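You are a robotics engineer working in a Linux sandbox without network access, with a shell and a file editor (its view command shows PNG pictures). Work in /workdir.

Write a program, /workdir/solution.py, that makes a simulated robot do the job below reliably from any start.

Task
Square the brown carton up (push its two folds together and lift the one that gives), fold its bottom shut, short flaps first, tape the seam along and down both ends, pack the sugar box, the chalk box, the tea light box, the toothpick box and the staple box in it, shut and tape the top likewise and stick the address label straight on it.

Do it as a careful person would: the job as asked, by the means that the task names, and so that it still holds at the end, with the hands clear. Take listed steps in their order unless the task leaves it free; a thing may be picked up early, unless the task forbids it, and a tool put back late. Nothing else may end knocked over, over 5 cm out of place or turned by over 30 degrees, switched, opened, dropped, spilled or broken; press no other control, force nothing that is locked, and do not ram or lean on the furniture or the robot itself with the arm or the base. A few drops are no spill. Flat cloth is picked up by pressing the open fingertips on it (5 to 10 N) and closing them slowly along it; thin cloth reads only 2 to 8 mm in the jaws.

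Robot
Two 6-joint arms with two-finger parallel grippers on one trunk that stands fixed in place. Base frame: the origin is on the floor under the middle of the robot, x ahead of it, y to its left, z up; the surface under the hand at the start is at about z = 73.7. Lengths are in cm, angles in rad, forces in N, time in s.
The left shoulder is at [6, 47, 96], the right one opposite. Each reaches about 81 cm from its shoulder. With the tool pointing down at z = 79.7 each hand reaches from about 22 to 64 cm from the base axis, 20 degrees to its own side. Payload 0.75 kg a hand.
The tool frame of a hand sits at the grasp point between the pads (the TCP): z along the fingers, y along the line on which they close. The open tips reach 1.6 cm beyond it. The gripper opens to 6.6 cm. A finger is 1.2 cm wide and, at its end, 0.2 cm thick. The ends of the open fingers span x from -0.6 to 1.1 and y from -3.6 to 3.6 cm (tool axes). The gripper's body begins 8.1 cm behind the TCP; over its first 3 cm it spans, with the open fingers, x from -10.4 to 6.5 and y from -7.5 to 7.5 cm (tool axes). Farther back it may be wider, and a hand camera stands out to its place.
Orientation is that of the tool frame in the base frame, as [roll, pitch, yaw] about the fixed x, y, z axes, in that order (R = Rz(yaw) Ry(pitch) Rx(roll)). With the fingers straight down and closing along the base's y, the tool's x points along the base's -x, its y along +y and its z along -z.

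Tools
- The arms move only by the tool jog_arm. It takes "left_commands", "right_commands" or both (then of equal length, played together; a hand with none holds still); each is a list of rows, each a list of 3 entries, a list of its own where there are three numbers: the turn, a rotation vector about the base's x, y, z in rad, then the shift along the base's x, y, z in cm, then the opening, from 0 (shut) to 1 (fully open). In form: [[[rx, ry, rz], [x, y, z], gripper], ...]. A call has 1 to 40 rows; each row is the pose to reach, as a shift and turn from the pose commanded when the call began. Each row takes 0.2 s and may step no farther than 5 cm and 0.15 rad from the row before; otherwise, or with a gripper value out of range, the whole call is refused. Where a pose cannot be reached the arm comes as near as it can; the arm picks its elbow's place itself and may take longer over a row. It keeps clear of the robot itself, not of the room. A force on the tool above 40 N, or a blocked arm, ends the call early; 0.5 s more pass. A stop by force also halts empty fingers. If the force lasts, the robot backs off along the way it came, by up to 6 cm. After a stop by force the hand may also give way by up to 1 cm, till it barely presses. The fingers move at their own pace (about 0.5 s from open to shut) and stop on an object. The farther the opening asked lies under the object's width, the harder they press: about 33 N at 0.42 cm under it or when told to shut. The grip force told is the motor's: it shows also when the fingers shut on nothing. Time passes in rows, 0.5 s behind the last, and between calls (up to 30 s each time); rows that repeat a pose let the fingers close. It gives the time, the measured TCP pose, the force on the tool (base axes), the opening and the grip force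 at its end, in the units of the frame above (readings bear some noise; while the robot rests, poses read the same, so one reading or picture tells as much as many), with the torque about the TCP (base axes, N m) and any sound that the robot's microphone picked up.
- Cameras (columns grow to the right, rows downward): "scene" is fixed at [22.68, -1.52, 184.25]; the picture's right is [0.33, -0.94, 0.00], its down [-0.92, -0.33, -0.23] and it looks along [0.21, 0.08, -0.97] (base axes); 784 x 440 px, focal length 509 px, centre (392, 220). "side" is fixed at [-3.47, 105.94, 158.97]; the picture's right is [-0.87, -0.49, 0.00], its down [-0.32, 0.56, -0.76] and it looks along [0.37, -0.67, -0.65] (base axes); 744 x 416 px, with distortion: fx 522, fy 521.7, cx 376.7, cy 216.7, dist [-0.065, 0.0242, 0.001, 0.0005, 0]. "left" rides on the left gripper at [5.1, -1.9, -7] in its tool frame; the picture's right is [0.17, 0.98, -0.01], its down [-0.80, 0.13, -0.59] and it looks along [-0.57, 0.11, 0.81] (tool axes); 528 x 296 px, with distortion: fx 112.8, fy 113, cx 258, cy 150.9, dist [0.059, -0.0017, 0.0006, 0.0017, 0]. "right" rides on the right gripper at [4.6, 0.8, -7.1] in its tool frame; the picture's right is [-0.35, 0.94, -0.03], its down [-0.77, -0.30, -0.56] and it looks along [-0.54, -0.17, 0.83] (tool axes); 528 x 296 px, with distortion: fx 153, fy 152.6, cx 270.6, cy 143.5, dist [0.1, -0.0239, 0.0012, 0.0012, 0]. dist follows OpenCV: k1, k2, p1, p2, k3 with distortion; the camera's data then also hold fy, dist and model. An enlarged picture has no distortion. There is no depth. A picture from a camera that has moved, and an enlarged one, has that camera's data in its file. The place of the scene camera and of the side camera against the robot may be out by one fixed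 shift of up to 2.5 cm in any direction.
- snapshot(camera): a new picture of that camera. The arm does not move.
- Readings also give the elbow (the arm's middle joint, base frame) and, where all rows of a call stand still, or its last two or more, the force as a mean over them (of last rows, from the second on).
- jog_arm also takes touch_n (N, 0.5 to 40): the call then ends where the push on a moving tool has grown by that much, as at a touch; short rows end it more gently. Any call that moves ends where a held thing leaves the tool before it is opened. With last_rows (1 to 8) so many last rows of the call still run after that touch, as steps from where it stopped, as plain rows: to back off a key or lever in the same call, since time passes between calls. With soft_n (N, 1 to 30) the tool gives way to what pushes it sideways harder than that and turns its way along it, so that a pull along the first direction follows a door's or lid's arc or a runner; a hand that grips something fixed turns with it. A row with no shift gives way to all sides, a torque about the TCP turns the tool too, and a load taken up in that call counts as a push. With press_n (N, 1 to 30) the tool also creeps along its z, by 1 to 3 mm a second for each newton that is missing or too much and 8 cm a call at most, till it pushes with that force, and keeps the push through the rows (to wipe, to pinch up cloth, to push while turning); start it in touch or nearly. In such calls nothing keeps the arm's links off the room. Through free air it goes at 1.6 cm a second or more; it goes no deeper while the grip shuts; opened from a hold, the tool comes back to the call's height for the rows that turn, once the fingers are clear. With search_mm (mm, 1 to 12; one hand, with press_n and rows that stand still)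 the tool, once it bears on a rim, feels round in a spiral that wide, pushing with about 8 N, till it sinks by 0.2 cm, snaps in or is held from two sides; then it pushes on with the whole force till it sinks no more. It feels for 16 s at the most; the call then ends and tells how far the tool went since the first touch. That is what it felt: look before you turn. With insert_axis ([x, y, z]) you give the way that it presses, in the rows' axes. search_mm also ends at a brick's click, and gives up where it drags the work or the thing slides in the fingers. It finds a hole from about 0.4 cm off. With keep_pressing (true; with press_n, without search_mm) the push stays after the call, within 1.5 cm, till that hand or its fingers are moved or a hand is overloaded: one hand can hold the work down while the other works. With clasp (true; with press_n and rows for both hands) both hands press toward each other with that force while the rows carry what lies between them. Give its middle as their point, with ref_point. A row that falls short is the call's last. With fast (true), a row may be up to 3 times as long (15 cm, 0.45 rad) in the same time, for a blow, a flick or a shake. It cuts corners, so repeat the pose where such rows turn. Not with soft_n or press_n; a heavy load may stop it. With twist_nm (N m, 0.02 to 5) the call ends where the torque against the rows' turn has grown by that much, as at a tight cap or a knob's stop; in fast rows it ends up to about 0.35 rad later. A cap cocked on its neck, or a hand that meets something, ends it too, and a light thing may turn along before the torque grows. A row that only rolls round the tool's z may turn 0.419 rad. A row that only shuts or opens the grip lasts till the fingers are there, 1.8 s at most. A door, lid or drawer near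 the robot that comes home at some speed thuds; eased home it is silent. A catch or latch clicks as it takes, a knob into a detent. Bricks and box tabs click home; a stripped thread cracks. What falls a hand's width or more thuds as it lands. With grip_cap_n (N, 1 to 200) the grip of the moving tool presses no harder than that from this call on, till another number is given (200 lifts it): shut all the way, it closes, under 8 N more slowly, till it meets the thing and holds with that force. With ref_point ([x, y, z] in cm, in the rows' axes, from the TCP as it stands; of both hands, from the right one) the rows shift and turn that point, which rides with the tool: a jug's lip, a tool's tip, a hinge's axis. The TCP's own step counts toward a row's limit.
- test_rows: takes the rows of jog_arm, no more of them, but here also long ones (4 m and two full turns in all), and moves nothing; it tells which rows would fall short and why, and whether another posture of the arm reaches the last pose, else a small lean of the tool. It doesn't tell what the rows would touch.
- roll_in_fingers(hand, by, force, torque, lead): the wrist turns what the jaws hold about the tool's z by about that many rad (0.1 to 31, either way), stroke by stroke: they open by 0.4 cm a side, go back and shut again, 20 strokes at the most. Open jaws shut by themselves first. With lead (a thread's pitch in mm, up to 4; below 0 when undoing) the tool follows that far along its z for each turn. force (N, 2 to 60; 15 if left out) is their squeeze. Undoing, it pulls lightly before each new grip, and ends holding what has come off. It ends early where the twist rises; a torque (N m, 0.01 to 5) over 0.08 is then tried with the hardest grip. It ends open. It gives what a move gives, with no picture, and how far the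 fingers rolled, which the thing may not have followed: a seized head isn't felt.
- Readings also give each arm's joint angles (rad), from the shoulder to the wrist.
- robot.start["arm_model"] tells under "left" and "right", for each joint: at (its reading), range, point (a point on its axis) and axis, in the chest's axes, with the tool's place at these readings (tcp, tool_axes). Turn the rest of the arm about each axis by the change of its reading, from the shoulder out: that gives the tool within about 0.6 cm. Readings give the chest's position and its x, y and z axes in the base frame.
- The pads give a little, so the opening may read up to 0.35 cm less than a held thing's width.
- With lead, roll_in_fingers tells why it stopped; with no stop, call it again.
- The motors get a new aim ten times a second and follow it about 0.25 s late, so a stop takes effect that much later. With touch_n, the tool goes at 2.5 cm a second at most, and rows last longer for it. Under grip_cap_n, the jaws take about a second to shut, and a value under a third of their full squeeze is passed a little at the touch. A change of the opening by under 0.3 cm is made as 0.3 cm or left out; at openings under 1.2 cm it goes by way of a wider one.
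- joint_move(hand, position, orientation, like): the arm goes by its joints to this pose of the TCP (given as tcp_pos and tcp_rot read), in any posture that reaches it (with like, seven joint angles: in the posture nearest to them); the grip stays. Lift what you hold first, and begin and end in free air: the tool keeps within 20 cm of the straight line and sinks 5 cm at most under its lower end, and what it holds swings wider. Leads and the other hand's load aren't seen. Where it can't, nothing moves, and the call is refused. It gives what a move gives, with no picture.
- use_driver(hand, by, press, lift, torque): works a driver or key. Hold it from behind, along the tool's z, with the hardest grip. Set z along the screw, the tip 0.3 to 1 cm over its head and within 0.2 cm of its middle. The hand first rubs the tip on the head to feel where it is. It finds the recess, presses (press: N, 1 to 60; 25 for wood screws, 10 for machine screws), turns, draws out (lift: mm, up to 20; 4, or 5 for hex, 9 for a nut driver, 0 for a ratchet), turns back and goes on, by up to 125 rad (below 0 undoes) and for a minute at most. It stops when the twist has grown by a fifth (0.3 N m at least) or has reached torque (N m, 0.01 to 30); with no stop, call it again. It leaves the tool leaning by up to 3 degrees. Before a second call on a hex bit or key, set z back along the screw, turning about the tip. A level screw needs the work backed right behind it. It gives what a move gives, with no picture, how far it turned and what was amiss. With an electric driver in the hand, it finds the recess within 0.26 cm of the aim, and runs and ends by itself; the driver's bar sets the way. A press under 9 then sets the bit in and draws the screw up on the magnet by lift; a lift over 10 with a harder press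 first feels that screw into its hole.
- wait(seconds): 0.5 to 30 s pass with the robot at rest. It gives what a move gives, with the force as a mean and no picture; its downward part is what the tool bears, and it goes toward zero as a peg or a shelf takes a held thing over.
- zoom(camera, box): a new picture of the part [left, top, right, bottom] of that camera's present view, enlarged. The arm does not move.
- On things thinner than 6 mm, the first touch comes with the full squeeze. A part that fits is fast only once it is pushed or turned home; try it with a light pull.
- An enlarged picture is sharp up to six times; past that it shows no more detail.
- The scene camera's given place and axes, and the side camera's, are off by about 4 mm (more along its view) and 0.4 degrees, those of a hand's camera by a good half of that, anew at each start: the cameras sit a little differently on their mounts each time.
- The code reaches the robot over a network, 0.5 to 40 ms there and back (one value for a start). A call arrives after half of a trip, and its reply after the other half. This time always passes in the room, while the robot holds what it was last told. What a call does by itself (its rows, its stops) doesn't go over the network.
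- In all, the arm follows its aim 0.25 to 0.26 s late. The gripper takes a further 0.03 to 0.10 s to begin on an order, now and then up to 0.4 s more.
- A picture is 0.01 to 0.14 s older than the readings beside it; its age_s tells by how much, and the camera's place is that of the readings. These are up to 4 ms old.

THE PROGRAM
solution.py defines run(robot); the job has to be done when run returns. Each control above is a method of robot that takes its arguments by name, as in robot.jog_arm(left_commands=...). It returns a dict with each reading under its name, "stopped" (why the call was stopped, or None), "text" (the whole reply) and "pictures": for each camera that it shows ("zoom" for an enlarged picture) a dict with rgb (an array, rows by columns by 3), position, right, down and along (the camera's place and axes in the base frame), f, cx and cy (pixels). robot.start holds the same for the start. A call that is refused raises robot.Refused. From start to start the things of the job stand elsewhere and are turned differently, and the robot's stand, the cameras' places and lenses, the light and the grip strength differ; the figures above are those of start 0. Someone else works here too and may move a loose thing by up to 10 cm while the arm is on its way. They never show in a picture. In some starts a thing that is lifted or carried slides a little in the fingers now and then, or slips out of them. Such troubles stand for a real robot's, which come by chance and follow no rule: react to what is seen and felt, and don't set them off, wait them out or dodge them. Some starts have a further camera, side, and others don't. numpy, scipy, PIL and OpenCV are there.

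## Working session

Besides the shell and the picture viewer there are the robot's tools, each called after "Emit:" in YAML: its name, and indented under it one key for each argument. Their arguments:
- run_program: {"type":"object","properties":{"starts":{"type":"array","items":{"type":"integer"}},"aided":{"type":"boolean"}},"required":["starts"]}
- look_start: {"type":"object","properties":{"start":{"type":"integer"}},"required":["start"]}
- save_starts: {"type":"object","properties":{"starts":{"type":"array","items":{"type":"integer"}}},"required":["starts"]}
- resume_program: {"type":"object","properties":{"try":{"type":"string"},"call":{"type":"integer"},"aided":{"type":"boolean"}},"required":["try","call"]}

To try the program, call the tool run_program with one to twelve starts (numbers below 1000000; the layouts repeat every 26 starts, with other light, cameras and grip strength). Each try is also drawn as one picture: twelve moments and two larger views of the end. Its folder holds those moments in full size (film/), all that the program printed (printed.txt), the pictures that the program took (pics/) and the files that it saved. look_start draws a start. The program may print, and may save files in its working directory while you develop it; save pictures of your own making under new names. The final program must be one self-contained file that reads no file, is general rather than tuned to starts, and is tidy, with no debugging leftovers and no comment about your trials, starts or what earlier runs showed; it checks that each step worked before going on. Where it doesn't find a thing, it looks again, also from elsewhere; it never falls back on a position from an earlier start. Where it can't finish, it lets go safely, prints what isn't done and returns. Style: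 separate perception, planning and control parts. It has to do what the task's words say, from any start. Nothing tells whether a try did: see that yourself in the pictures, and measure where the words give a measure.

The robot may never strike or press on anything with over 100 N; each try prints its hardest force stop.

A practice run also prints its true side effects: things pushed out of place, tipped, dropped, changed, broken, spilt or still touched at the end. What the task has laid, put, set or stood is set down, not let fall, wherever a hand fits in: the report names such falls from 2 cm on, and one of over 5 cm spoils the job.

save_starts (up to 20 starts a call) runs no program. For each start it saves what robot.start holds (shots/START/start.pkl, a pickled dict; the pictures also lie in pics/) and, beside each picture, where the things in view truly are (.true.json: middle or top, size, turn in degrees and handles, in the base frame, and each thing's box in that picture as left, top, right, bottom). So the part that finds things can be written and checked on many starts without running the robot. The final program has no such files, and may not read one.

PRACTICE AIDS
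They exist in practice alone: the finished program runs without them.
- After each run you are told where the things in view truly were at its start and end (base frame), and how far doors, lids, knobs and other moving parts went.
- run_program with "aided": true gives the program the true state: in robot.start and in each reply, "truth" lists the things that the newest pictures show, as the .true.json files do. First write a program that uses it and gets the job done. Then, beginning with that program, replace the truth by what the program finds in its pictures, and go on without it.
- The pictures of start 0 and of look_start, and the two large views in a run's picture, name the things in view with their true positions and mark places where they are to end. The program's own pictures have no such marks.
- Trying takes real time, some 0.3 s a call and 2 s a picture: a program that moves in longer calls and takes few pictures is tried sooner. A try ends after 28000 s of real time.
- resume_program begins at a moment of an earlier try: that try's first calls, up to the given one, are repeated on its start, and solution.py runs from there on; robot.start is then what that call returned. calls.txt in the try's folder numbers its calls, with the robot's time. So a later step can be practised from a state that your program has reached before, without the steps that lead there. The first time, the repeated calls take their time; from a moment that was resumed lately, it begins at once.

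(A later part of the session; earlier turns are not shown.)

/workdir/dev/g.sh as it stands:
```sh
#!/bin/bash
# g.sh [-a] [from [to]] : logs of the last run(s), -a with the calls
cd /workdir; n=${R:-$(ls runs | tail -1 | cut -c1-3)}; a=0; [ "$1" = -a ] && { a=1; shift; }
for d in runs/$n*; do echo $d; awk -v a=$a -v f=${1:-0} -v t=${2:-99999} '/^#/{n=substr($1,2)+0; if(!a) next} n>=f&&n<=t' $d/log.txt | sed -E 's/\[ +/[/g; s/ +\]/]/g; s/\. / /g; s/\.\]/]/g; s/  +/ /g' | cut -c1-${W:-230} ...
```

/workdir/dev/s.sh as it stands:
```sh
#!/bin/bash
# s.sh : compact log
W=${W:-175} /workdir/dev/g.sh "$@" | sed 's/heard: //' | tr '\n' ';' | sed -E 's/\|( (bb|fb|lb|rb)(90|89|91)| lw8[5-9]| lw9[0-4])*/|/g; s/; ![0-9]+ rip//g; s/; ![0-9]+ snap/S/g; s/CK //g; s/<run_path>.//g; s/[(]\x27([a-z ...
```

View /workdir/view/a.png

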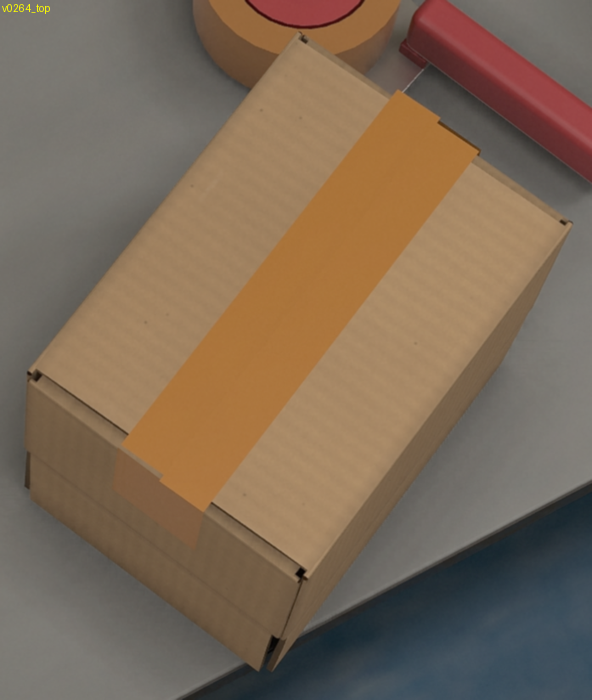

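Emit:
run_program:
  starts: [14,17,19,20,25,10]
  aided: true

```text
start 14: the program ran to its end; ended at 1518 s after 710 calls; force stops 0; side effects: none; picture: runs/128_start14/film.png
truly, at the start (base frame, cm): brown carton middle [43.1, 7.3, 73.4], turned -103.0 degrees; sugar box middle [61.7, 14.7, 75.1], turned -65.0 degrees; brown carton inside top [38.8, 8.2, 81.1], turned -103.0 degrees; chalk box middle [55.7, 49.0, 74.4], turned 105.0 degrees; tea light box middle [50.8, 22.8, 75.0], turned -112.0 degrees; toothpick box middle [54.8, 34.7, 75.0], turned -123.0 degrees; staple box middle [42.2, 31.5, 74.6], turned 32.0 degrees; address label middle [35.7, -41.6, 80.8], turned -137.0 degrees; brown carton back bottom flap middle [31.2, -5.4, 74.4], turned to 0.0 degrees (shut 90.0, open 0.0); brown carton back wall middle [39.8, -7.4, 74.4], turned to 178.0 degrees (shut 90.0, open 0.0); brown carton front bottom flap middle [34.4, 9.2, 73.4], turned to 0.0 degrees (shut 90.0, open 0.0); brown carton left bottom flap middle [35.5, 12.1, 74.1], turned to 0.0 degrees (shut 90.0, open 0.0); brown carton back top flap middle [48.5, -9.3, 74.4], turned to 0.0 degrees (shut 90.0, open 0.0); brown carton left wall middle [43.8, 10.2, 74.1], turned to 2.0 degrees (shut 90.0, open 0.0); brown carton front top flap middle [51.8, 5.3, 73.4], turned to 0.0 degrees (shut 90.0, open 0.0); red tape gun middle [40.6, -25.5, 76.2], turned -34.0 degrees
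truly, at the end (base frame, cm): brown carton middle [46.2, 10.3, 78.5], turned -37.0 degrees; sugar box middle [40.8, 4.0, 75.4], turned -127.0 degrees; brown carton inside top [41.6, 4.1, 74.0], turned -37.0 degrees; chalk box middle [40.7, 4.1, 78.3], turned 54.0 degrees; tea light box middle [46.2, 0.5, 75.7], turned -125.0 degrees; toothpick box middle [34.7, 8.9, 75.7], turned 51.0 degrees; staple box middle [42.6, 6.5, 80.7], turned -128.0 degrees; address label middle [39.9, 1.5, 83.8], turned 54.0 degrees
truly, parts that move: brown carton back bottom flap turns from 90 (shut) to 0 (open) degrees: 0 at the start, -1.5 to 90.3 on the way, 90 at the end; brown carton back wall turns from 90 (shut) to 0 (open) degrees: 178 at the start, 45 to 178 on the way, 87.7 at the end; brown carton front bottom flap turns from 90 (shut) to 0 (open) degrees: 0 at the start, 0 to 90.3 on the way, 90 at the end; brown carton left bottom flap turns from 90 (shut) to 0 (open) degrees: 0 at the start, -14.1 to 129.1 on the way, 89.7 at the end; brown carton back top flap turns from 90 (shut) to 0 (open) degrees: 0 at the start, -98.8 to 90.3 on the way, 90.3 at the end; brown carton left wall turns from 90 (shut) to 0 (open) degrees: 2 at the start, 2 to 135 on the way, 92.3 at the end; brown carton front top flap turns from 90 (shut) to 0 (open) degrees: 0 at the start, -5.5 to 90.3 on the way, 90.2 at the end; brown carton left top flap turns from 90 (shut) to 0 (open) degrees: 0 at the start, -13.8 to 124.9 on the way, 90 at the end

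start 17: the program ran to its end; ended at 1454 s after 661 calls; force stops 0; side effects: none; picture: runs/128_start17/film.png
truly, at the start (base frame, cm): brown carton middle [45.7, 2.5, 74.6], turned -80.0 degrees; sugar box middle [64.3, 25.3, 76.2], turned -65.0 degrees; brown carton inside top [41.3, 1.7, 82.2], turned -80.0 degrees; chalk box middle [52.6, 22.8, 75.5], turned -86.0 degrees; tea light box middle [45.8, 31.1, 76.1], turned -101.0 degrees; toothpick box middle [40.5, 44.0, 76.1], turned -41.0 degrees; staple box middle [55.0, 42.6, 75.7], turned 52.0 degrees; address label middle [52.6, -49.5, 81.9], turned -108.0 degrees; brown carton back bottom flap middle [39.6, -13.9, 75.5], turned to 0.0 degrees (shut 90.0, open 0.0); brown carton front bottom flap middle [36.9, 0.9, 74.6], turned to 0.0 degrees (shut 90.0, open 0.0); brown carton left bottom flap middle [36.8, 3.9, 75.2], turned to 0.0 degrees (shut 90.0, open 0.0); brown carton back wall middle [48.3, -12.3, 75.5], turned to 178.0 degrees (shut 90.0, open 0.0); brown carton left wall middle [45.1, 5.4, 75.2], turned to 2.0 degrees (shut 90.0, open 0.0); brown carton back top flap middle [57.1, -10.7, 75.5], turned to 0.0 degrees (shut 90.0, open 0.0); brown carton front top flap middle [54.4, 4.1, 74.6], turned to 0.0 degrees (shut 90.0, open 0.0); brown carton left top flap middle [53.5, 7.0, 75.2], turned to 0.0 degrees (shut 90.0, open 0.0)
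truly, at the end (base frame, cm): brown carton middle [45.2, 10.7, 79.6], turned -40.0 degrees; sugar box middle [39.4, 4.2, 76.5], turned -129.0 degrees; brown carton inside top [40.3, 4.9, 75.2], turned -40.0 degrees; chalk box middle [39.9, 4.4, 79.4], turned -130.0 degrees; tea light box middle [44.9, -0.1, 76.8], turned -128.0 degrees; toothpick box middle [34.0, 9.5, 76.8], turned -128.0 degrees; staple box middle [41.4, 6.1, 81.8], turned -127.0 degrees; address label middle [39.0, 2.1, 84.9], turned 50.0 degrees
truly, parts that move: brown carton back bottom flap turns from 90 (shut) to 0 (open) degrees: 0 at the start, 0 to 90.3 on the way, 90 at the end; brown carton front bottom flap turns from 90 (shut) to 0 (open) degrees: 0 at the start, 0 to 90.3 on the way, 90 at the end; brown carton left bottom flap turns from 90 (shut) to 0 (open) degrees: 0 at the start, -13.7 to 125.6 on the way, 89.7 at the end; brown carton back wall turns from 90 (shut) to 0 (open) degrees: 178 at the start, 45 to 178 on the way, 91.2 at the end; brown carton left wall turns from 90 (shut) to 0 (open) degrees: 2 at the start, 2 to 135 on the way, 88.8 at the end; brown carton back top flap turns from 90 (shut) to 0 (open) degrees: 0 at the start, -98.1 to 90.3 on the way, 90.3 at the end; brown carton front top flap turns from 90 (shut) to 0 (open) degrees: 0 at the start, -4.8 to 90.3 on the way, 90.2 at the end; brown carton left top flap turns from 90 (shut) to 0 (open) degrees: 0 at the start, -12.7 to 128.1 on the way, 90 at the end

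start 19: the program ran to its end; ended at 1284 s after 566 calls; force stops 0; side effects: none; picture: runs/128_start19/film.png
truly, at the start (base frame, cm): brown carton middle [40.2, 15.2, 75.0], turned -78.0 degrees; sugar box middle [34.8, 46.0, 76.6], turned 119.0 degrees; brown carton inside top [35.8, 14.2, 82.7], turned -78.0 degrees; chalk box middle [47.5, 35.4, 75.9], turned 5.0 degrees; tea light box middle [24.8, 46.2, 76.5], turned -142.0 degrees; toothpick box middle [22.1, 31.8, 76.5], turned -83.0 degrees; staple box middle [36.4, 29.0, 76.1], turned -114.0 degrees; address label middle [49.9, -34.1, 82.3], turned -86.0 degrees; brown carton back bottom flap middle [34.7, -1.3, 75.9], turned to 0.0 degrees (shut 90.0, open 0.0); brown carton front bottom flap middle [31.5, 13.3, 75.0], turned to 0.0 degrees (shut 90.0, open 0.0); brown carton left bottom flap middle [31.2, 16.3, 75.6], turned to 0.0 degrees (shut 90.0, open 0.0); brown carton back wall middle [43.4, 0.5, 75.9], turned to 178.0 degrees (shut 90.0, open 0.0); brown carton left wall middle [39.5, 18.1, 75.6], turned to 2.0 degrees (shut 90.0, open 0.0); brown carton back top flap middle [52.0, 2.4, 75.9], turned to 0.0 degrees (shut 90.0, open 0.0); brown carton front top flap middle [48.9, 17.1, 75.0], turned to 0.0 degrees (shut 90.0, open 0.0); brown carton left top flap middle [47.9, 19.9, 75.6], turned to 0.0 degrees (shut 90.0, open 0.0)
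truly, at the end (base frame, cm): brown carton middle [42.2, 12.9, 80.1], turned -44.0 degrees; sugar box middle [36.3, 7.4, 77.0], turned 46.0 degrees; brown carton inside top [36.9, 7.3, 75.6], turned -44.0 degrees; chalk box middle [36.7, 7.7, 79.9], turned -134.0 degrees; tea light box middle [40.9, 2.4, 77.2], turned -133.0 degrees; toothpick box middle [30.5, 11.9, 77.2], turned -133.0 degrees; staple box middle [37.6, 8.8, 82.3], turned -134.0 degrees; address label middle [49.9, -34.1, 82.3], turned -86.0 degrees
truly, parts that move: brown carton back bottom flap turns from 90 (shut) to 0 (open) degrees: 0 at the start, -0.2 to 90.3 on the way, 90 at the end; brown carton front bottom flap turns from 90 (shut) to 0 (open) degrees: 0 at the start, 0 to 90.3 on the way, 90 at the end; brown carton left bottom flap turns from 90 (shut) to 0 (open) degrees: 0 at the start, -13.8 to 128 on the way, 89.7 at the end; brown carton back wall turns from 90 (shut) to 0 (open) degrees: 178 at the start, 45 to 178 on the way, 87.6 at the end; brown carton left wall turns from 90 (shut) to 0 (open) degrees: 2 at the start, 2 to 135 on the way, 92.4 at the end; brown carton back top flap turns from 90 (shut) to 0 (open) degrees: 0 at the start, -99.3 to 90.3 on the way, 49.6 at the end; brown carton front top flap turns from 90 (shut) to 0 (open) degrees: 0 at the start, -4.6 to 90.3 on the way, 53 at the end; brown carton left top flap turns from 90 (shut) to 0 (open) degrees: 0 at the start, -13 to 127.9 on the way, 88.7 at the end

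start 20: the program ran to its end; ended at 1498 s after 666 calls; force stops 0; side effects: none; picture: runs/128_start20/film.png
truly, at the start (base frame, cm): brown carton middle [46.6, 2.3, 74.5], turned -98.0 degrees; sugar box middle [34.5, 44.3, 76.2], turned -142.0 degrees; brown carton inside top [42.2, 2.9, 82.2], turned -98.0 degrees; chalk box middle [38.3, 25.6, 75.5], turned 102.0 degrees; tea light box middle [25.4, 33.4, 76.1], turned 112.0 degrees; toothpick box middle [29.8, 18.8, 76.1], turned -47.0 degrees; staple box middle [52.2, 25.6, 75.7], turned 176.0 degrees; address label middle [52.6, -46.9, 81.9], turned -100.0 degrees; brown carton back bottom flap middle [35.7, -11.3, 75.4], turned to 0.0 degrees (shut 90.0, open 0.0); brown carton right bottom flap middle [35.7, -14.3, 74.8], turned to -0.0 degrees (shut 90.0, open 0.0); brown carton front bottom flap middle [37.8, 3.6, 74.5], turned to 0.0 degrees (shut 90.0, open 0.0); brown carton back wall middle [44.5, -12.5, 75.4], turned to 178.0 degrees (shut 90.0, open 0.0); brown carton left bottom flap middle [38.7, 6.5, 75.2], turned to 0.0 degrees (shut 90.0, open 0.0); brown carton right wall middle [44.1, -15.5, 74.8], turned to 2.0 degrees (shut 90.0, open 0.0); brown carton left wall middle [47.1, 5.3, 75.2], turned to 2.0 degrees (shut 90.0, open 0.0); brown carton back top flap middle [53.3, -13.8, 75.4], turned to 0.0 degrees (shut 90.0, open 0.0)
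truly, at the end (base frame, cm): brown carton middle [45.4, 11.0, 79.6], turned -37.0 degrees; sugar box middle [40.2, 4.5, 76.5], turned 54.0 degrees; brown carton inside top [40.8, 4.8, 75.1], turned -37.0 degrees; chalk box middle [40.3, 4.6, 79.4], turned 53.0 degrees; tea light box middle [45.4, 0.7, 76.8], turned 53.0 degrees; toothpick box middle [33.9, 9.2, 76.8], turned -126.0 degrees; staple box middle [41.8, 6.4, 81.8], turned 54.0 degrees; address label middle [39.1, 2.2, 84.9], turned 53.0 degrees
truly, parts that move: brown carton back bottom flap turns from 90 (shut) to 0 (open) degrees: 0 at the start, -0.2 to 90.3 on the way, 90 at the end; brown carton right bottom flap turns from 90 (shut) to 0 (open) degrees: -0 at the start, -13.5 to 129.5 on the way, 89.7 at the end; brown carton front bottom flap turns from 90 (shut) to 0 (open) degrees: 0 at the start, 0 to 90.3 on the way, 90 at the end; brown carton back wall turns from 90 (shut) to 0 (open) degrees: 178 at the start, 45 to 178 on the way, 87.9 at the end; brown carton left bottom flap turns from 90 (shut) to 0 (open) degrees: 0 at the start, -13.6 to 128.6 on the way, 89.7 at the end; brown carton right wall turns from 90 (shut) to 0 (open) degrees: 2 at the start, 2 to 135 on the way, 92.1 at the end; brown carton left wall turns from 90 (shut) to 0 (open) degrees: 2 at the start, 2 to 135 on the way, 92.1 at the end; brown carton back top flap turns from 90 (shut) to 0 (open) degrees: 0 at the start, -95.7 to 90.3 on the way, 90.3 at the end

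start 25: the program ran to its end; ended at 1561 s after 720 calls; force stops 1, the hardest at 40 N; side effects: none; picture: runs/128_start25/film.png
truly, at the start (base frame, cm): brown carton middle [38.2, 11.3, 74.2], turned -86.0 degrees; sugar box middle [29.0, 32.9, 75.8], turned 89.0 degrees; brown carton inside top [33.7, 11.0, 81.9], turned -86.0 degrees; chalk box middle [41.4, 45.3, 75.1], turned -132.0 degrees; tea light box middle [42.6, 28.1, 75.7], turned -57.0 degrees; toothpick box middle [51.9, 40.7, 75.7], turned 73.0 degrees; staple box middle [55.2, 30.1, 75.3], turned -160.0 degrees; address label middle [55.3, -39.1, 81.6], turned -81.0 degrees; brown carton back wall middle [39.1, -3.7, 75.1], turned to 178.0 degrees (shut 90.0, open 0.0); brown carton back bottom flap middle [30.2, -4.2, 75.1], turned to 0.0 degrees (shut 90.0, open 0.0); brown carton right bottom flap middle [30.8, -7.2, 74.5], turned to -0.0 degrees (shut 90.0, open 0.0); brown carton back top flap middle [48.0, -3.1, 75.1], turned to 0.0 degrees (shut 90.0, open 0.0); brown carton front bottom flap middle [29.3, 10.8, 74.2], turned to 0.0 degrees (shut 90.0, open 0.0); red tape gun middle [41.7, -22.7, 76.9], turned 7.0 degrees; brown carton left wall middle [38.0, 14.3, 74.9], turned to 2.0 degrees (shut 90.0, open 0.0); brown carton left bottom flap middle [29.5, 13.8, 74.9], turned to 0.0 degrees (shut 90.0, open 0.0)
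truly, at the end (base frame, cm): brown carton middle [46.6, 9.6, 79.3], turned -35.0 degrees; sugar box middle [41.6, 3.0, 76.2], turned 55.0 degrees; brown carton inside top [42.2, 3.4, 74.8], turned -35.0 degrees; chalk box middle [41.7, 3.4, 79.1], turned 56.0 degrees; tea light box middle [46.5, -0.6, 76.5], turned -125.0 degrees; toothpick box middle [35.1, 7.9, 76.5], turned -127.0 degrees; staple box middle [43.0, 5.0, 81.5], turned 56.0 degrees; address label middle [40.4, 0.9, 84.5], turned 55.0 degrees
truly, parts that move: brown carton back wall turns from 90 (shut) to 0 (open) degrees: 178 at the start, 45 to 178 on the way, 87.7 at the end; brown carton back bottom flap turns from 90 (shut) to 0 (open) degrees: 0 at the start, -1.5 to 90.3 on the way, 90 at the end; brown carton right bottom flap turns from 90 (shut) to 0 (open) degrees: -0 at the start, -13 to 129.6 on the way, 89.7 at the end; brown carton back top flap turns from 90 (shut) to 0 (open) degrees: 0 at the start, -99 to 90.3 on the way, 90.3 at the end; brown carton front bottom flap turns from 90 (shut) to 0 (open) degrees: 0 at the start, 0 to 90.3 on the way, 90 at the end; brown carton left wall turns from 90 (shut) to 0 (open) degrees: 2 at the start, 2 to 135 on the way, 92.3 at the end; brown carton left bottom flap turns from 90 (shut) to 0 (open) degrees: 0 at the start, -13.4 to 128 on the way, 89.7 at the end; brown carton left top flap turns from 90 (shut) to 0 (open) degrees: 0 at the start, -11.9 to 126.5 on the way, 90 at the end

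start 10: the program ran to its end; ended at 1553 s after 688 calls; force stops 0; side effects: none; picture: runs/128_start10/film.png
truly, at the start (base frame, cm): sugar box middle [36.9, 30.0, 76.4], turned -107.0 degrees; brown carton inside top [43.5, 12.5, 82.4], turned -78.0 degrees; chalk box middle [58.0, 42.5, 75.7], turned -176.0 degrees; tea light box middle [46.8, 38.6, 76.3], turned -143.0 degrees; toothpick box middle [67.6, 36.5, 76.3], turned -102.0 degrees; staple box middle [66.6, 16.0, 75.9], turned 57.0 degrees; address label middle [47.5, -38.3, 82.1], turned -78.0 degrees; brown carton back bottom flap middle [42.3, -3.0, 75.7], turned to 0.0 degrees (shut 90.0, open 0.0); brown carton left bottom flap middle [38.9, 14.7, 75.4], turned to 0.0 degrees (shut 90.0, open 0.0); brown carton left wall middle [47.2, 16.4, 75.4], turned to 2.0 degrees (shut 90.0, open 0.0); brown carton front bottom flap middle [39.2, 11.6, 74.8], turned to 0.0 degrees (shut 90.0, open 0.0); brown carton back wall middle [51.0, -1.2, 75.7], turned to 178.0 degrees (shut 90.0, open 0.0); brown carton left top flap middle [55.5, 18.2, 75.4], turned to 0.0 degrees (shut 90.0, open 0.0); brown carton front top flap middle [56.5, 15.3, 74.8], turned to 0.0 degrees (shut 90.0, open 0.0); brown carton back top flap middle [59.7, 0.7, 75.7], turned to 0.0 degrees (shut 90.0, open 0.0)
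truly, at the end (base frame, cm): brown carton middle [45.2, 10.1, 79.8], turned -39.0 degrees; sugar box middle [39.7, 3.9, 76.7], turned -127.0 degrees; brown carton inside top [40.4, 4.1, 75.4], turned -39.0 degrees; chalk box middle [40.2, 4.1, 79.6], turned 51.0 degrees; tea light box middle [44.5, 0.0, 77.0], turned 53.0 degrees; toothpick box middle [33.6, 8.3, 77.0], turned -128.0 degrees; staple box middle [41.2, 5.4, 82.0], turned 52.0 degrees; address label middle [38.7, 1.7, 85.1], turned 51.0 degrees
truly, parts that move: brown carton back bottom flap turns from 90 (shut) to 0 (open) degrees: 0 at the start, -1.5 to 90.3 on the way, 90 at the end; brown carton left bottom flap turns from 90 (shut) to 0 (open) degrees: 0 at the start, -12.8 to 125.3 on the way, 89.7 at the end; brown carton left wall turns from 90 (shut) to 0 (open) degrees: 2 at the start, 2 to 135 on the way, 89 at the end; brown carton front bottom flap turns from 90 (shut) to 0 (open) degrees: 0 at the start, 0 to 90.3 on the way, 90 at the end; brown carton back wall turns from 90 (shut) to 0 (open) degrees: 178 at the start, 45 to 178 on the way, 91 at the end; brown carton left top flap turns from 90 (shut) to 0 (open) degrees: 0 at the start, -12.4 to 124 on the way, 89.9 at the end; brown carton front top flap turns from 90 (shut) to 0 (open) degrees: 0 at the start, -4.6 to 90.3 on the way, 90.2 at the end; brown carton back top flap turns from 90 (shut) to 0 (open) degrees: 0 at the start, -97.4 to 90.3 on the way, 90.3 at the end
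```

```bash
cd /workdir && dev/s.sh; cat runs/128_start19/printed.txt | tail -8
```

```text
runs/128_start10;calibrate 65;w 36.2;w 35.2;square_up 122;shut_bottom 181;r-RR;-r-RRR;-----RRR; held#251 [3.9 0 -0.3] rel99 G[4.6 0.3 -0.8] rel99 tw0 ca-0;r-RRS;tape_bottom 272;MOVED#367 sugar box [35.1 38.6 76.4] [37.7 42.1 76.4];MOVED#369 sugar box [37.7 42.1 76.4] [39.2 44.1 76.4];MOVED#411 staple box [66.6 16 75.9] [60.6 20 75.9];fill 436;shut_top 486; held#519 [4.7 0 -0.3] rel105 G[4.7 -0.6 -1] rel105 tw0 ca-0;r-RR;-rRRR;-----RRR;r-RRS;tape_top 597;stick_label 649;return_gun 675;label [-3.7 -0.3 5] 0.0 [85.1, 85.1]
runs/128_start14;calibrate 69;w 35.7;w 34.6;square_up 130;shut_bottom 189;-r_R;r-RRR;-rRRR;r-RRS;tape_bottom 276;MOVED#381 sugar box [61.7 14.7 75.1] [62.7 20.4 75.1];fill 465;shut_top 515; held#540 [5.1 0 -0.3] rel97 G[5.2 -0 0.6] rel97 tw1 ca-1;r-_R;r-RRR;-rRRR;r-RRS;tape_top 614;stick_label 672;return_gun 695;label [-2.4 -0.8 5.1] 1.0 [83.7, 83.8]
runs/128_start17;calibrate 69;w 36.1;w 34.8; fit#106 [0.5 -4.3] 0 [2] | ;square_up 106;shut_bottom 165;r-RR;r-RRR, rip;---rRRR;rrRRS;tape_bottom 252;fill 415;shut_top 465;r-RR;-r-RRR;------RRR;r-RRS;tape_top 569;stick_label 623;return_gun 646;label [-2.9 -0.7 5.4] 0.0 [84.9, 84.9]
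runs/128_start19;calibrate 68;w 36.1;w 35.1;square_up 113;[63 85 39 85] ;shut_bottom 172;rr_R;-r-RRR;-rRRR;r-RRS;tape_bottom 279;MOVED#377 tea light box [24.8 46.2 76.5] [25.4 39.3 76.5];again: the tea light box is not between the fingers.;fill 478;shut_top 528;again: the tape gun is out of reach.;again: the tape gun is out of reach.;FAIL [steps tape_top persist tape_seam take_gun lift_gun first] Halt: the tape gun is out
runs/128_start20;calibrate 65;w 36.1;w 34.9;square_up 124;[58 85 37 85] ;shut_bottom 183, rip;r-_RS;r-RRR;-rRRR;r-RRS;tape_bottom 268;fill 428;shut_top 478;r-_R;-rRRR;-rRRR;r-RRS;tape_top 574;stick_label 627;return_gun 653;label [-2.7 -0.4 5] 0.0 [84.8, 84.9]
runs/128_start25;calibrate 70;w 36.0;w 35.0;square_up 138;shut_bottom 197;r-RR;r-RRR;r-RRR; held#262 [3.7 0 -0.2] rel107 G[4.3 0.2 0.2] rel106 tw0 ca-1;-r_RS;tape_bottom 284;fill 448;shut_top 498;r-RR;-rRRR;-rRRR;-rRRS;tape_top 600;stick_label 656; !665 stopped in row 7 (right hand):  40 N;again;return_gun 705;label [-2.7 -0.6 5] 0.0 [84.5, 84.6];
```

```bash
cd /workdir && cat src/00_head.py src/05_arm.py src/15_things.py
```

```text
import re
from contextlib import suppress
from functools import lru_cache, partial
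from itertools import cycle, islice, product

import cv2
import numpy as np
from scipy import ndimage, optimize
from scipy.spatial.transform import Rotation

X, Y, Z = np.eye(3)
HANDS = ("left", "right")
SIDE = {"left": 1, "right": -1}


class Halt(Exception):
    """A step has failed."""


def both(each):
    return {hand: each(hand) for hand in HANDS}


def unit(v):
    v = np.asarray(v, float)
    return v / np.linalg.norm(v, axis=-1, keepdims=True)


def rot(axis, degrees):
    return Rotation.from_rotvec(unit(axis) * np.radians(degrees)).as_matrix()


def rotvec(R):
    return Rotation.from_matrix(R[:3, :3]).as_rotvec()


def pose(p=(0, 0, 0), R=np.eye(3)):
    T = np.eye(4)
    T[:3, :3], T[:3, 3] = R, p
    return T


def nudged(x, y, z, *degrees):
    return pose([x, y, z], Rotation.from_rotvec(np.radians(degrees)).as_matrix())


def inv(T):
    return pose(-T[:3, :3].T @ T[:3, 3], T[:3, :3].T)


def apply(T, points):
    return np.asarray(points, float) @ T[:3, :3].T + T[:3, 3]


def blend(A, B, s):
    turn = Rotation.from_rotvec(s * rotvec(B[:3, :3] @ A[:3, :3].T)).as_matrix()
    return pose(A[:3, 3] + s * (B[:3, 3] - A[:3, 3]), turn @ A[:3, :3])


def travel_time(A, B, speed, turn):
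    return max(np.linalg.norm(B[:3, 3] - A[:3, 3]) / speed, np.degrees(np.linalg.norm(rotvec(B[:3, :3] @ A[:3, :3].T))) / turn)


def apart(A, B):
    return np.linalg.norm(A[:3, 3] - B[:3, 3])


def tool_axes(fingers, bracket):
    """Tool orientation from the way the fingers point and the side on which the camera bracket stands out."""
    z = unit(fingers)
    x = -unit(np.asarray(bracket, float) - z * np.dot(z, bracket))
    return np.column_stack([x, np.cross(z, x), z])


SHOULDER = {"left": np.array([6.0, 47.0, 96.0]), "right": np.array([6.0, -47.0, 96.0])}
MIRROR = {"left": np.array([-1, 1, 1, -1, 1, -1]), "right": np.ones(6)}
UPPER_ARM, FOREARM, HAND_LENGTH = np.array([5.955, 0.0, 30.0]), 30.0, 19.97
JOINT_LOW = np.array([-3.054, -1.815, 0.035, -3.054, -1.832, -3.054])
JOINT_HIGH = np.array([3.054, 1.221, 3.106, 3.054, 2.199, 3.054])
FLANGE = np.array([[0.0, 0, 1], [0, 1, 0], [-1, 0, 0]])


def rx(a):
    return np.array([[1, 0, 0], [0, np.cos(a), -np.sin(a)], [0, np.sin(a), np.cos(a)]])


def ry(a):
    return np.array([[np.cos(a), 0, np.sin(a)], [0, 1, 0], [-np.sin(a), 0, np.cos(a)]])


def rz(a):
    return np.array([[np.cos(a), -np.sin(a), 0], [np.sin(a), np.cos(a), 0], [0, 0, 1]])


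def forward(hand, q):
    """Tool pose, elbow and wrist for six joint angles (signs as on the right arm)."""
    elbow = SHOULDER[hand] + rz(q[0]) @ ry(q[1]) @ UPPER_ARM
    R = rz(q[0]) @ ry(q[1] + q[2] - np.pi / 2)
    wrist = elbow + R[:, 0] * FOREARM
    R = R @ rx(q[3]) @ ry(q[4]) @ rx(q[5])
    return pose(wrist + R[:, 0] * HAND_LENGTH, R @ FLANGE), elbow, wrist


def inverse(hand, T, near=None):
    """Elbow-up joint angles for a tool pose, nearest to a posture; None where it is too far."""
    d = T[:3, 3] - T[:3, 2] * HAND_LENGTH - SHOULDER[hand]
    span, upper = np.linalg.norm(d), np.linalg.norm(UPPER_ARM)
    if not 5 < span < upper + FOREARM:
        return None
    rise = np.arctan2(d[2], np.hypot(d[0], d[1]))
    at_shoulder = np.arccos((upper ** 2 + span ** 2 - FOREARM ** 2) / (2 * upper * span))
    at_wrist = np.arccos((FOREARM ** 2 + span ** 2 - upper ** 2) / (2 * FOREARM * span))
    q0, q1 = np.arctan2(d[1], d[0]), np.arctan2(UPPER_ARM[2], UPPER_ARM[0]) - rise - at_shoulder
    pitch = at_wrist - rise
    W = (rz(q0) @ ry(pitch)).T @ T[:3, :3] @ FLANGE.T
    q3, q4, q5 = np.arctan2(W[1, 0], -W[2, 0]), np.arccos(np.clip(W[0, 0], -1, 1)), np.arctan2(W[0, 1], W[0, 2])
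    q = np.array([q0, q1, pitch - q1 + np.pi / 2, q3, q4, q5])
    if near is None:
        return q
    both = np.array([q, q * [1, 1, 1, 1, -1, 1] + [0, 0, 0, np.pi, 0, np.pi]])
    both = near + (both - near + np.pi) % (2 * np.pi) - np.pi
    return both[np.argmin(np.abs(both - near).sum(axis=1))]


def joint_margins(hand, poses, q):
    """The least room, in rad, that each joint keeps from its limits and from a straight elbow or wrist along a path."""
    least = np.full(6, np.inf)
    for T in poses:
        options = postures(hand, T)
        if not options:
            return -np.full(6, np.inf)
        q = q + (options[int(q[4] < 0)] - q + np.pi) % (2 * np.pi) - np.pi
        bends = [np.inf, np.inf, q[2] - 0.35, np.inf, min(abs(q[4]) - 0.1, 3 * abs(q[4]) - 0.45), np.inf]
        least = np.min([least, q - JOINT_LOW, JOINT_HIGH - q, bends], axis=0)
    return least


def postures(hand, T):
    """The joint angles that give a tool pose, with the wrist bent either way."""
    q = inverse(hand, T)
    return [] if q is None else [q, (q * [1, 1, 1, 1, -1, 1] + [0, 0, 0, np.pi, 0, np.pi] + np.pi) % (2 * np.pi) - np.pi]


def best_margin(hand, poses):
    return max((joint_margins(hand, poses, q).min() for q in postures(hand, poses[0])), default=-np.inf)


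TIP = np.array([0.25, 0.0, 1.6])
FULL_OPENING = 6.6
JOINT_STIFFNESS = np.array([72.0, 360.0, 400.0, 100.0, 150.0, 60.0])  # N m / rad
JOINT_SAG = np.array([0.0, 2.75, 1.9, 10.0, 2.5, 15.0]) * 1e-3  # rad / N m of the arm's own weight
JOINT_DRAG = np.array([2.5, 1.5, 2.0, 2.5, 3.0, 2.0]) * 1e-3  # rad
JOINT_DRAG_UNDER_LOAD = np.array([0.0, 1.6, 1.6, 0.0, 0.0, 0.0]) * 1e-3  # rad / N m


def at(point, R, held=TIP):
    """Tool pose that puts a point of the tool, by default the fingertips, at a place."""
    return pose(np.asarray(point, float) - R @ held, R)


def joint_torques(hand, q, push=0 * Z, contact=TIP, burden=(0.0, TIP)):
    """The torques with which the joints bear the arm itself, and a burden and a push."""
    T, elbow, wrist = forward(hand, q)
    shoulder, forearm = SHOULDER[hand], rz(q[0]) @ ry(q[1] + q[2] - np.pi / 2)
    axes = np.array([Z, forearm[:, 1], forearm[:, 1], forearm[:, 0], (forearm @ rx(q[3]))[:, 1], T[:3, 2]])
    pivots = np.array([shoulder, shoulder, elbow, wrist, wrist, wrist])

    def torques(point, force, last=5):
        return np.sum(np.cross(point - pivots, force) * axes, axis=1) / 100 * (np.arange(6) <= last)

    own = (torques((shoulder + elbow) / 2, 7.8 * Z, 1) + torques((elbow + wrist) / 2, 6.9 * Z, 2)
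           + torques(apply(T, [-1, 0, -12]), 9.8 * Z))
    return own, torques(apply(T, contact), push) + torques(apply(T, burden[1]), burden[0] * Z)


def shoulder_torque(hand, q, burden):
    return abs(sum(joint_torques(hand, q, burden=burden))[1])


def cos(degrees):
    return np.cos(np.radians(degrees))


def sin(degrees):
    return np.sin(np.radians(degrees))


def place(x, y, z, yaw):
    return pose([x, y, z], rz(np.radians(yaw)))


def heading(direction):
    return np.degrees(np.arctan2(direction[1], direction[0]))


def wrap(degrees, period=360):
    return (degrees + period / 2) % period - period / 2


def block(x, y, z):
    """Corners of a block; a single number stands for a span from minus to plus that number."""
    x, y, z = (span if np.ndim(span) else (-span, span) for span in (x, y, z))
    return np.array([[a, b, c] for a in x for b in y for c in z], float)


def moved(T, solids):
    return [apply(T, solid) for solid in solids]


def drum(centre, radius, z):
    return np.array([[centre[0] + radius * cos(a), centre[1] + radius * sin(a), c] for a in range(0, 360, 15) for c in z])


# Boxes have their frame in their middle, x along their length.
BOXES = {"sugar box": ((10.5, 5.0, 3.6), "orange"), "tea light box": ((8.2, 4.2, 3.4), "red"),
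         "toothpick box": ((7.0, 4.8, 3.4), "yellow"), "chalk box": ((8.8, 5.2, 2.2), "green"),
         "staple box": ((6.6, 4.0, 2.6), "blue")}

# The tape gun has its frame in the handle's middle, x toward the roller and z away from the side plate.
GUN_HEIGHT, GUN_MIDDLE, ROLLER, ROLLER_RADIUS = 2.9, pose([9.35, 1.75, 0]), np.array([23.55, -3.35, 0.0]), 1.15
GUN_BOSS = np.array([13.0, 2.5, 2.4])
GUN_HANDLE, GUN_ROLL = block((-6, 6.9), 1.05, 1.6), drum(GUN_BOSS, 5.5, (-2.4, 2.4))
GUN_HUB, GUN_ROLLER = drum(GUN_BOSS, 3.75, (2.4,)), drum(ROLLER, ROLLER_RADIUS, (-2.6, 2.6))
GUN_PLATE = np.array([[x, y, -2.75] for x, y in ((6, -1.2), (6, 1.2), (13, 5.5), (24, -2.3), (24, -4.4))])
GUN_BLOCKS = [block((-6, 6), 1.1, 1.6), block((6, 8), 1.3, 2.9), block((18, 24.7), (-4.5, 1), 2.9),
              *(apply(place(*GUN_BOSS[:2], 0, yaw), block(5.4, 2.2, 2.9)) for yaw in range(0, 180, 45))]

# The label's frame is in its middle, x from its free end into the feeder.
LABEL, LABEL_HEIGHT, FEEDER = block(5.7, 3.8, 0.0), 7.55, block((-2.6, 7.7), 6.3, (-7.5, -0.1))
LABEL_END = block((-5.7, -2.6), 3.8, (-0.4, 0.1))

# The carton's frame is in its middle, y along the seam and z toward the flaps that are being worked on.
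HALF_WIDTH, HALF_LENGTH, LONG_HINGE, SHORT_HINGE, FLAP, BOARD = 7.5, 10.5, 5.05, 4.65, 7.6, 0.4
LID = LONG_HINGE + BOARD / 2
OPEN, FOLDED, SHUT = (0, -8, 0, -8), (50, 85, 50, 85), (90, 90, 90, 90)  # angles of the four flaps
FLAT_CARTON = block(12.7, 17.8, (0.0, 1.3))
FLAT_LAYERS = [block(12.7, (-3, 17.8), (0, 0.4)), block(12.3, (-17.8, -3), (0.25, 0.65)),
               block(12.3, (3, 17.8), (0.6, 1.0)), block(12.7, (-17.8, 3), (0.9, 1.3))]

# The gripper's rail, body, bracket, camera and wrist in the tool frame, and the platform that the arms stand on.
HAND_BODY = [block(1.8, 7.5, (-10, -7.6)), block(3.2, 4, (-10, -7.6)), block((-10.6, 1.5), 2.5, (-14, -10)),
             block((3.9, 6.8), 2.7, (-9, -6.7)), block(3, 3, (-23, -14))]
PLATFORM = block((-20, 17.5), 62, (60, 83.6))
ARM_MOUNTS = [block(9.5, 9.5, (-12.4, 4)) + SHOULDER[hand] for hand in HANDS]


def hand_solids(gap):
    finger = block(1, (0, 1), (-7.6, 1.6)) * np.tile([[3.3, 3.0, 1], [0.85, 0.25, 1]], (4, 1)) + [0.25, gap / 2, 0]
    return [finger, finger * [1, -1, 1], *HAND_BODY]


def arm_solids(hand, q, gap):
    T, elbow, wrist = forward(hand, q)
    links = [apply(pose(elbow, tool_axes(end - elbow, rz(q[0]) @ Y)), block(3.5, 3, (-3, 32))) for end in (SHOULDER[hand], wrist)]
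    return moved(T, hand_solids(gap)) + links


def box_corners(name):
    return block(*np.array(BOXES[name][0]) / 2)


def carton_panels(upper=(0, 0, 0, 0), lower=True, shear=0.0):
    """Walls and flaps of the opened carton. upper: how far the flaps at +x, +y, -x and -y are folded in, in degrees."""
    panels = []
    for side, angle in enumerate(upper):
        out, half, hinge = (HALF_LENGTH, HALF_WIDTH, SHORT_HINGE) if side % 2 else (HALF_WIDTH, HALF_LENGTH, LONG_HINGE)
        wall = block((out, out + BOARD), half + BOARD / 2, (-hinge - FLAP * lower, hinge))
        flap = apply(pose([out, 0, hinge], ry(-np.radians(angle))), block((0, BOARD), half - 0.3, (0, FLAP)))
        panels += [panel @ rz(side * np.pi / 2).T @ [[cos(shear), sin(shear), 0], [0, 1, 0], [0, 0, 1]] for panel in (wall, flap)]
    return panels
```

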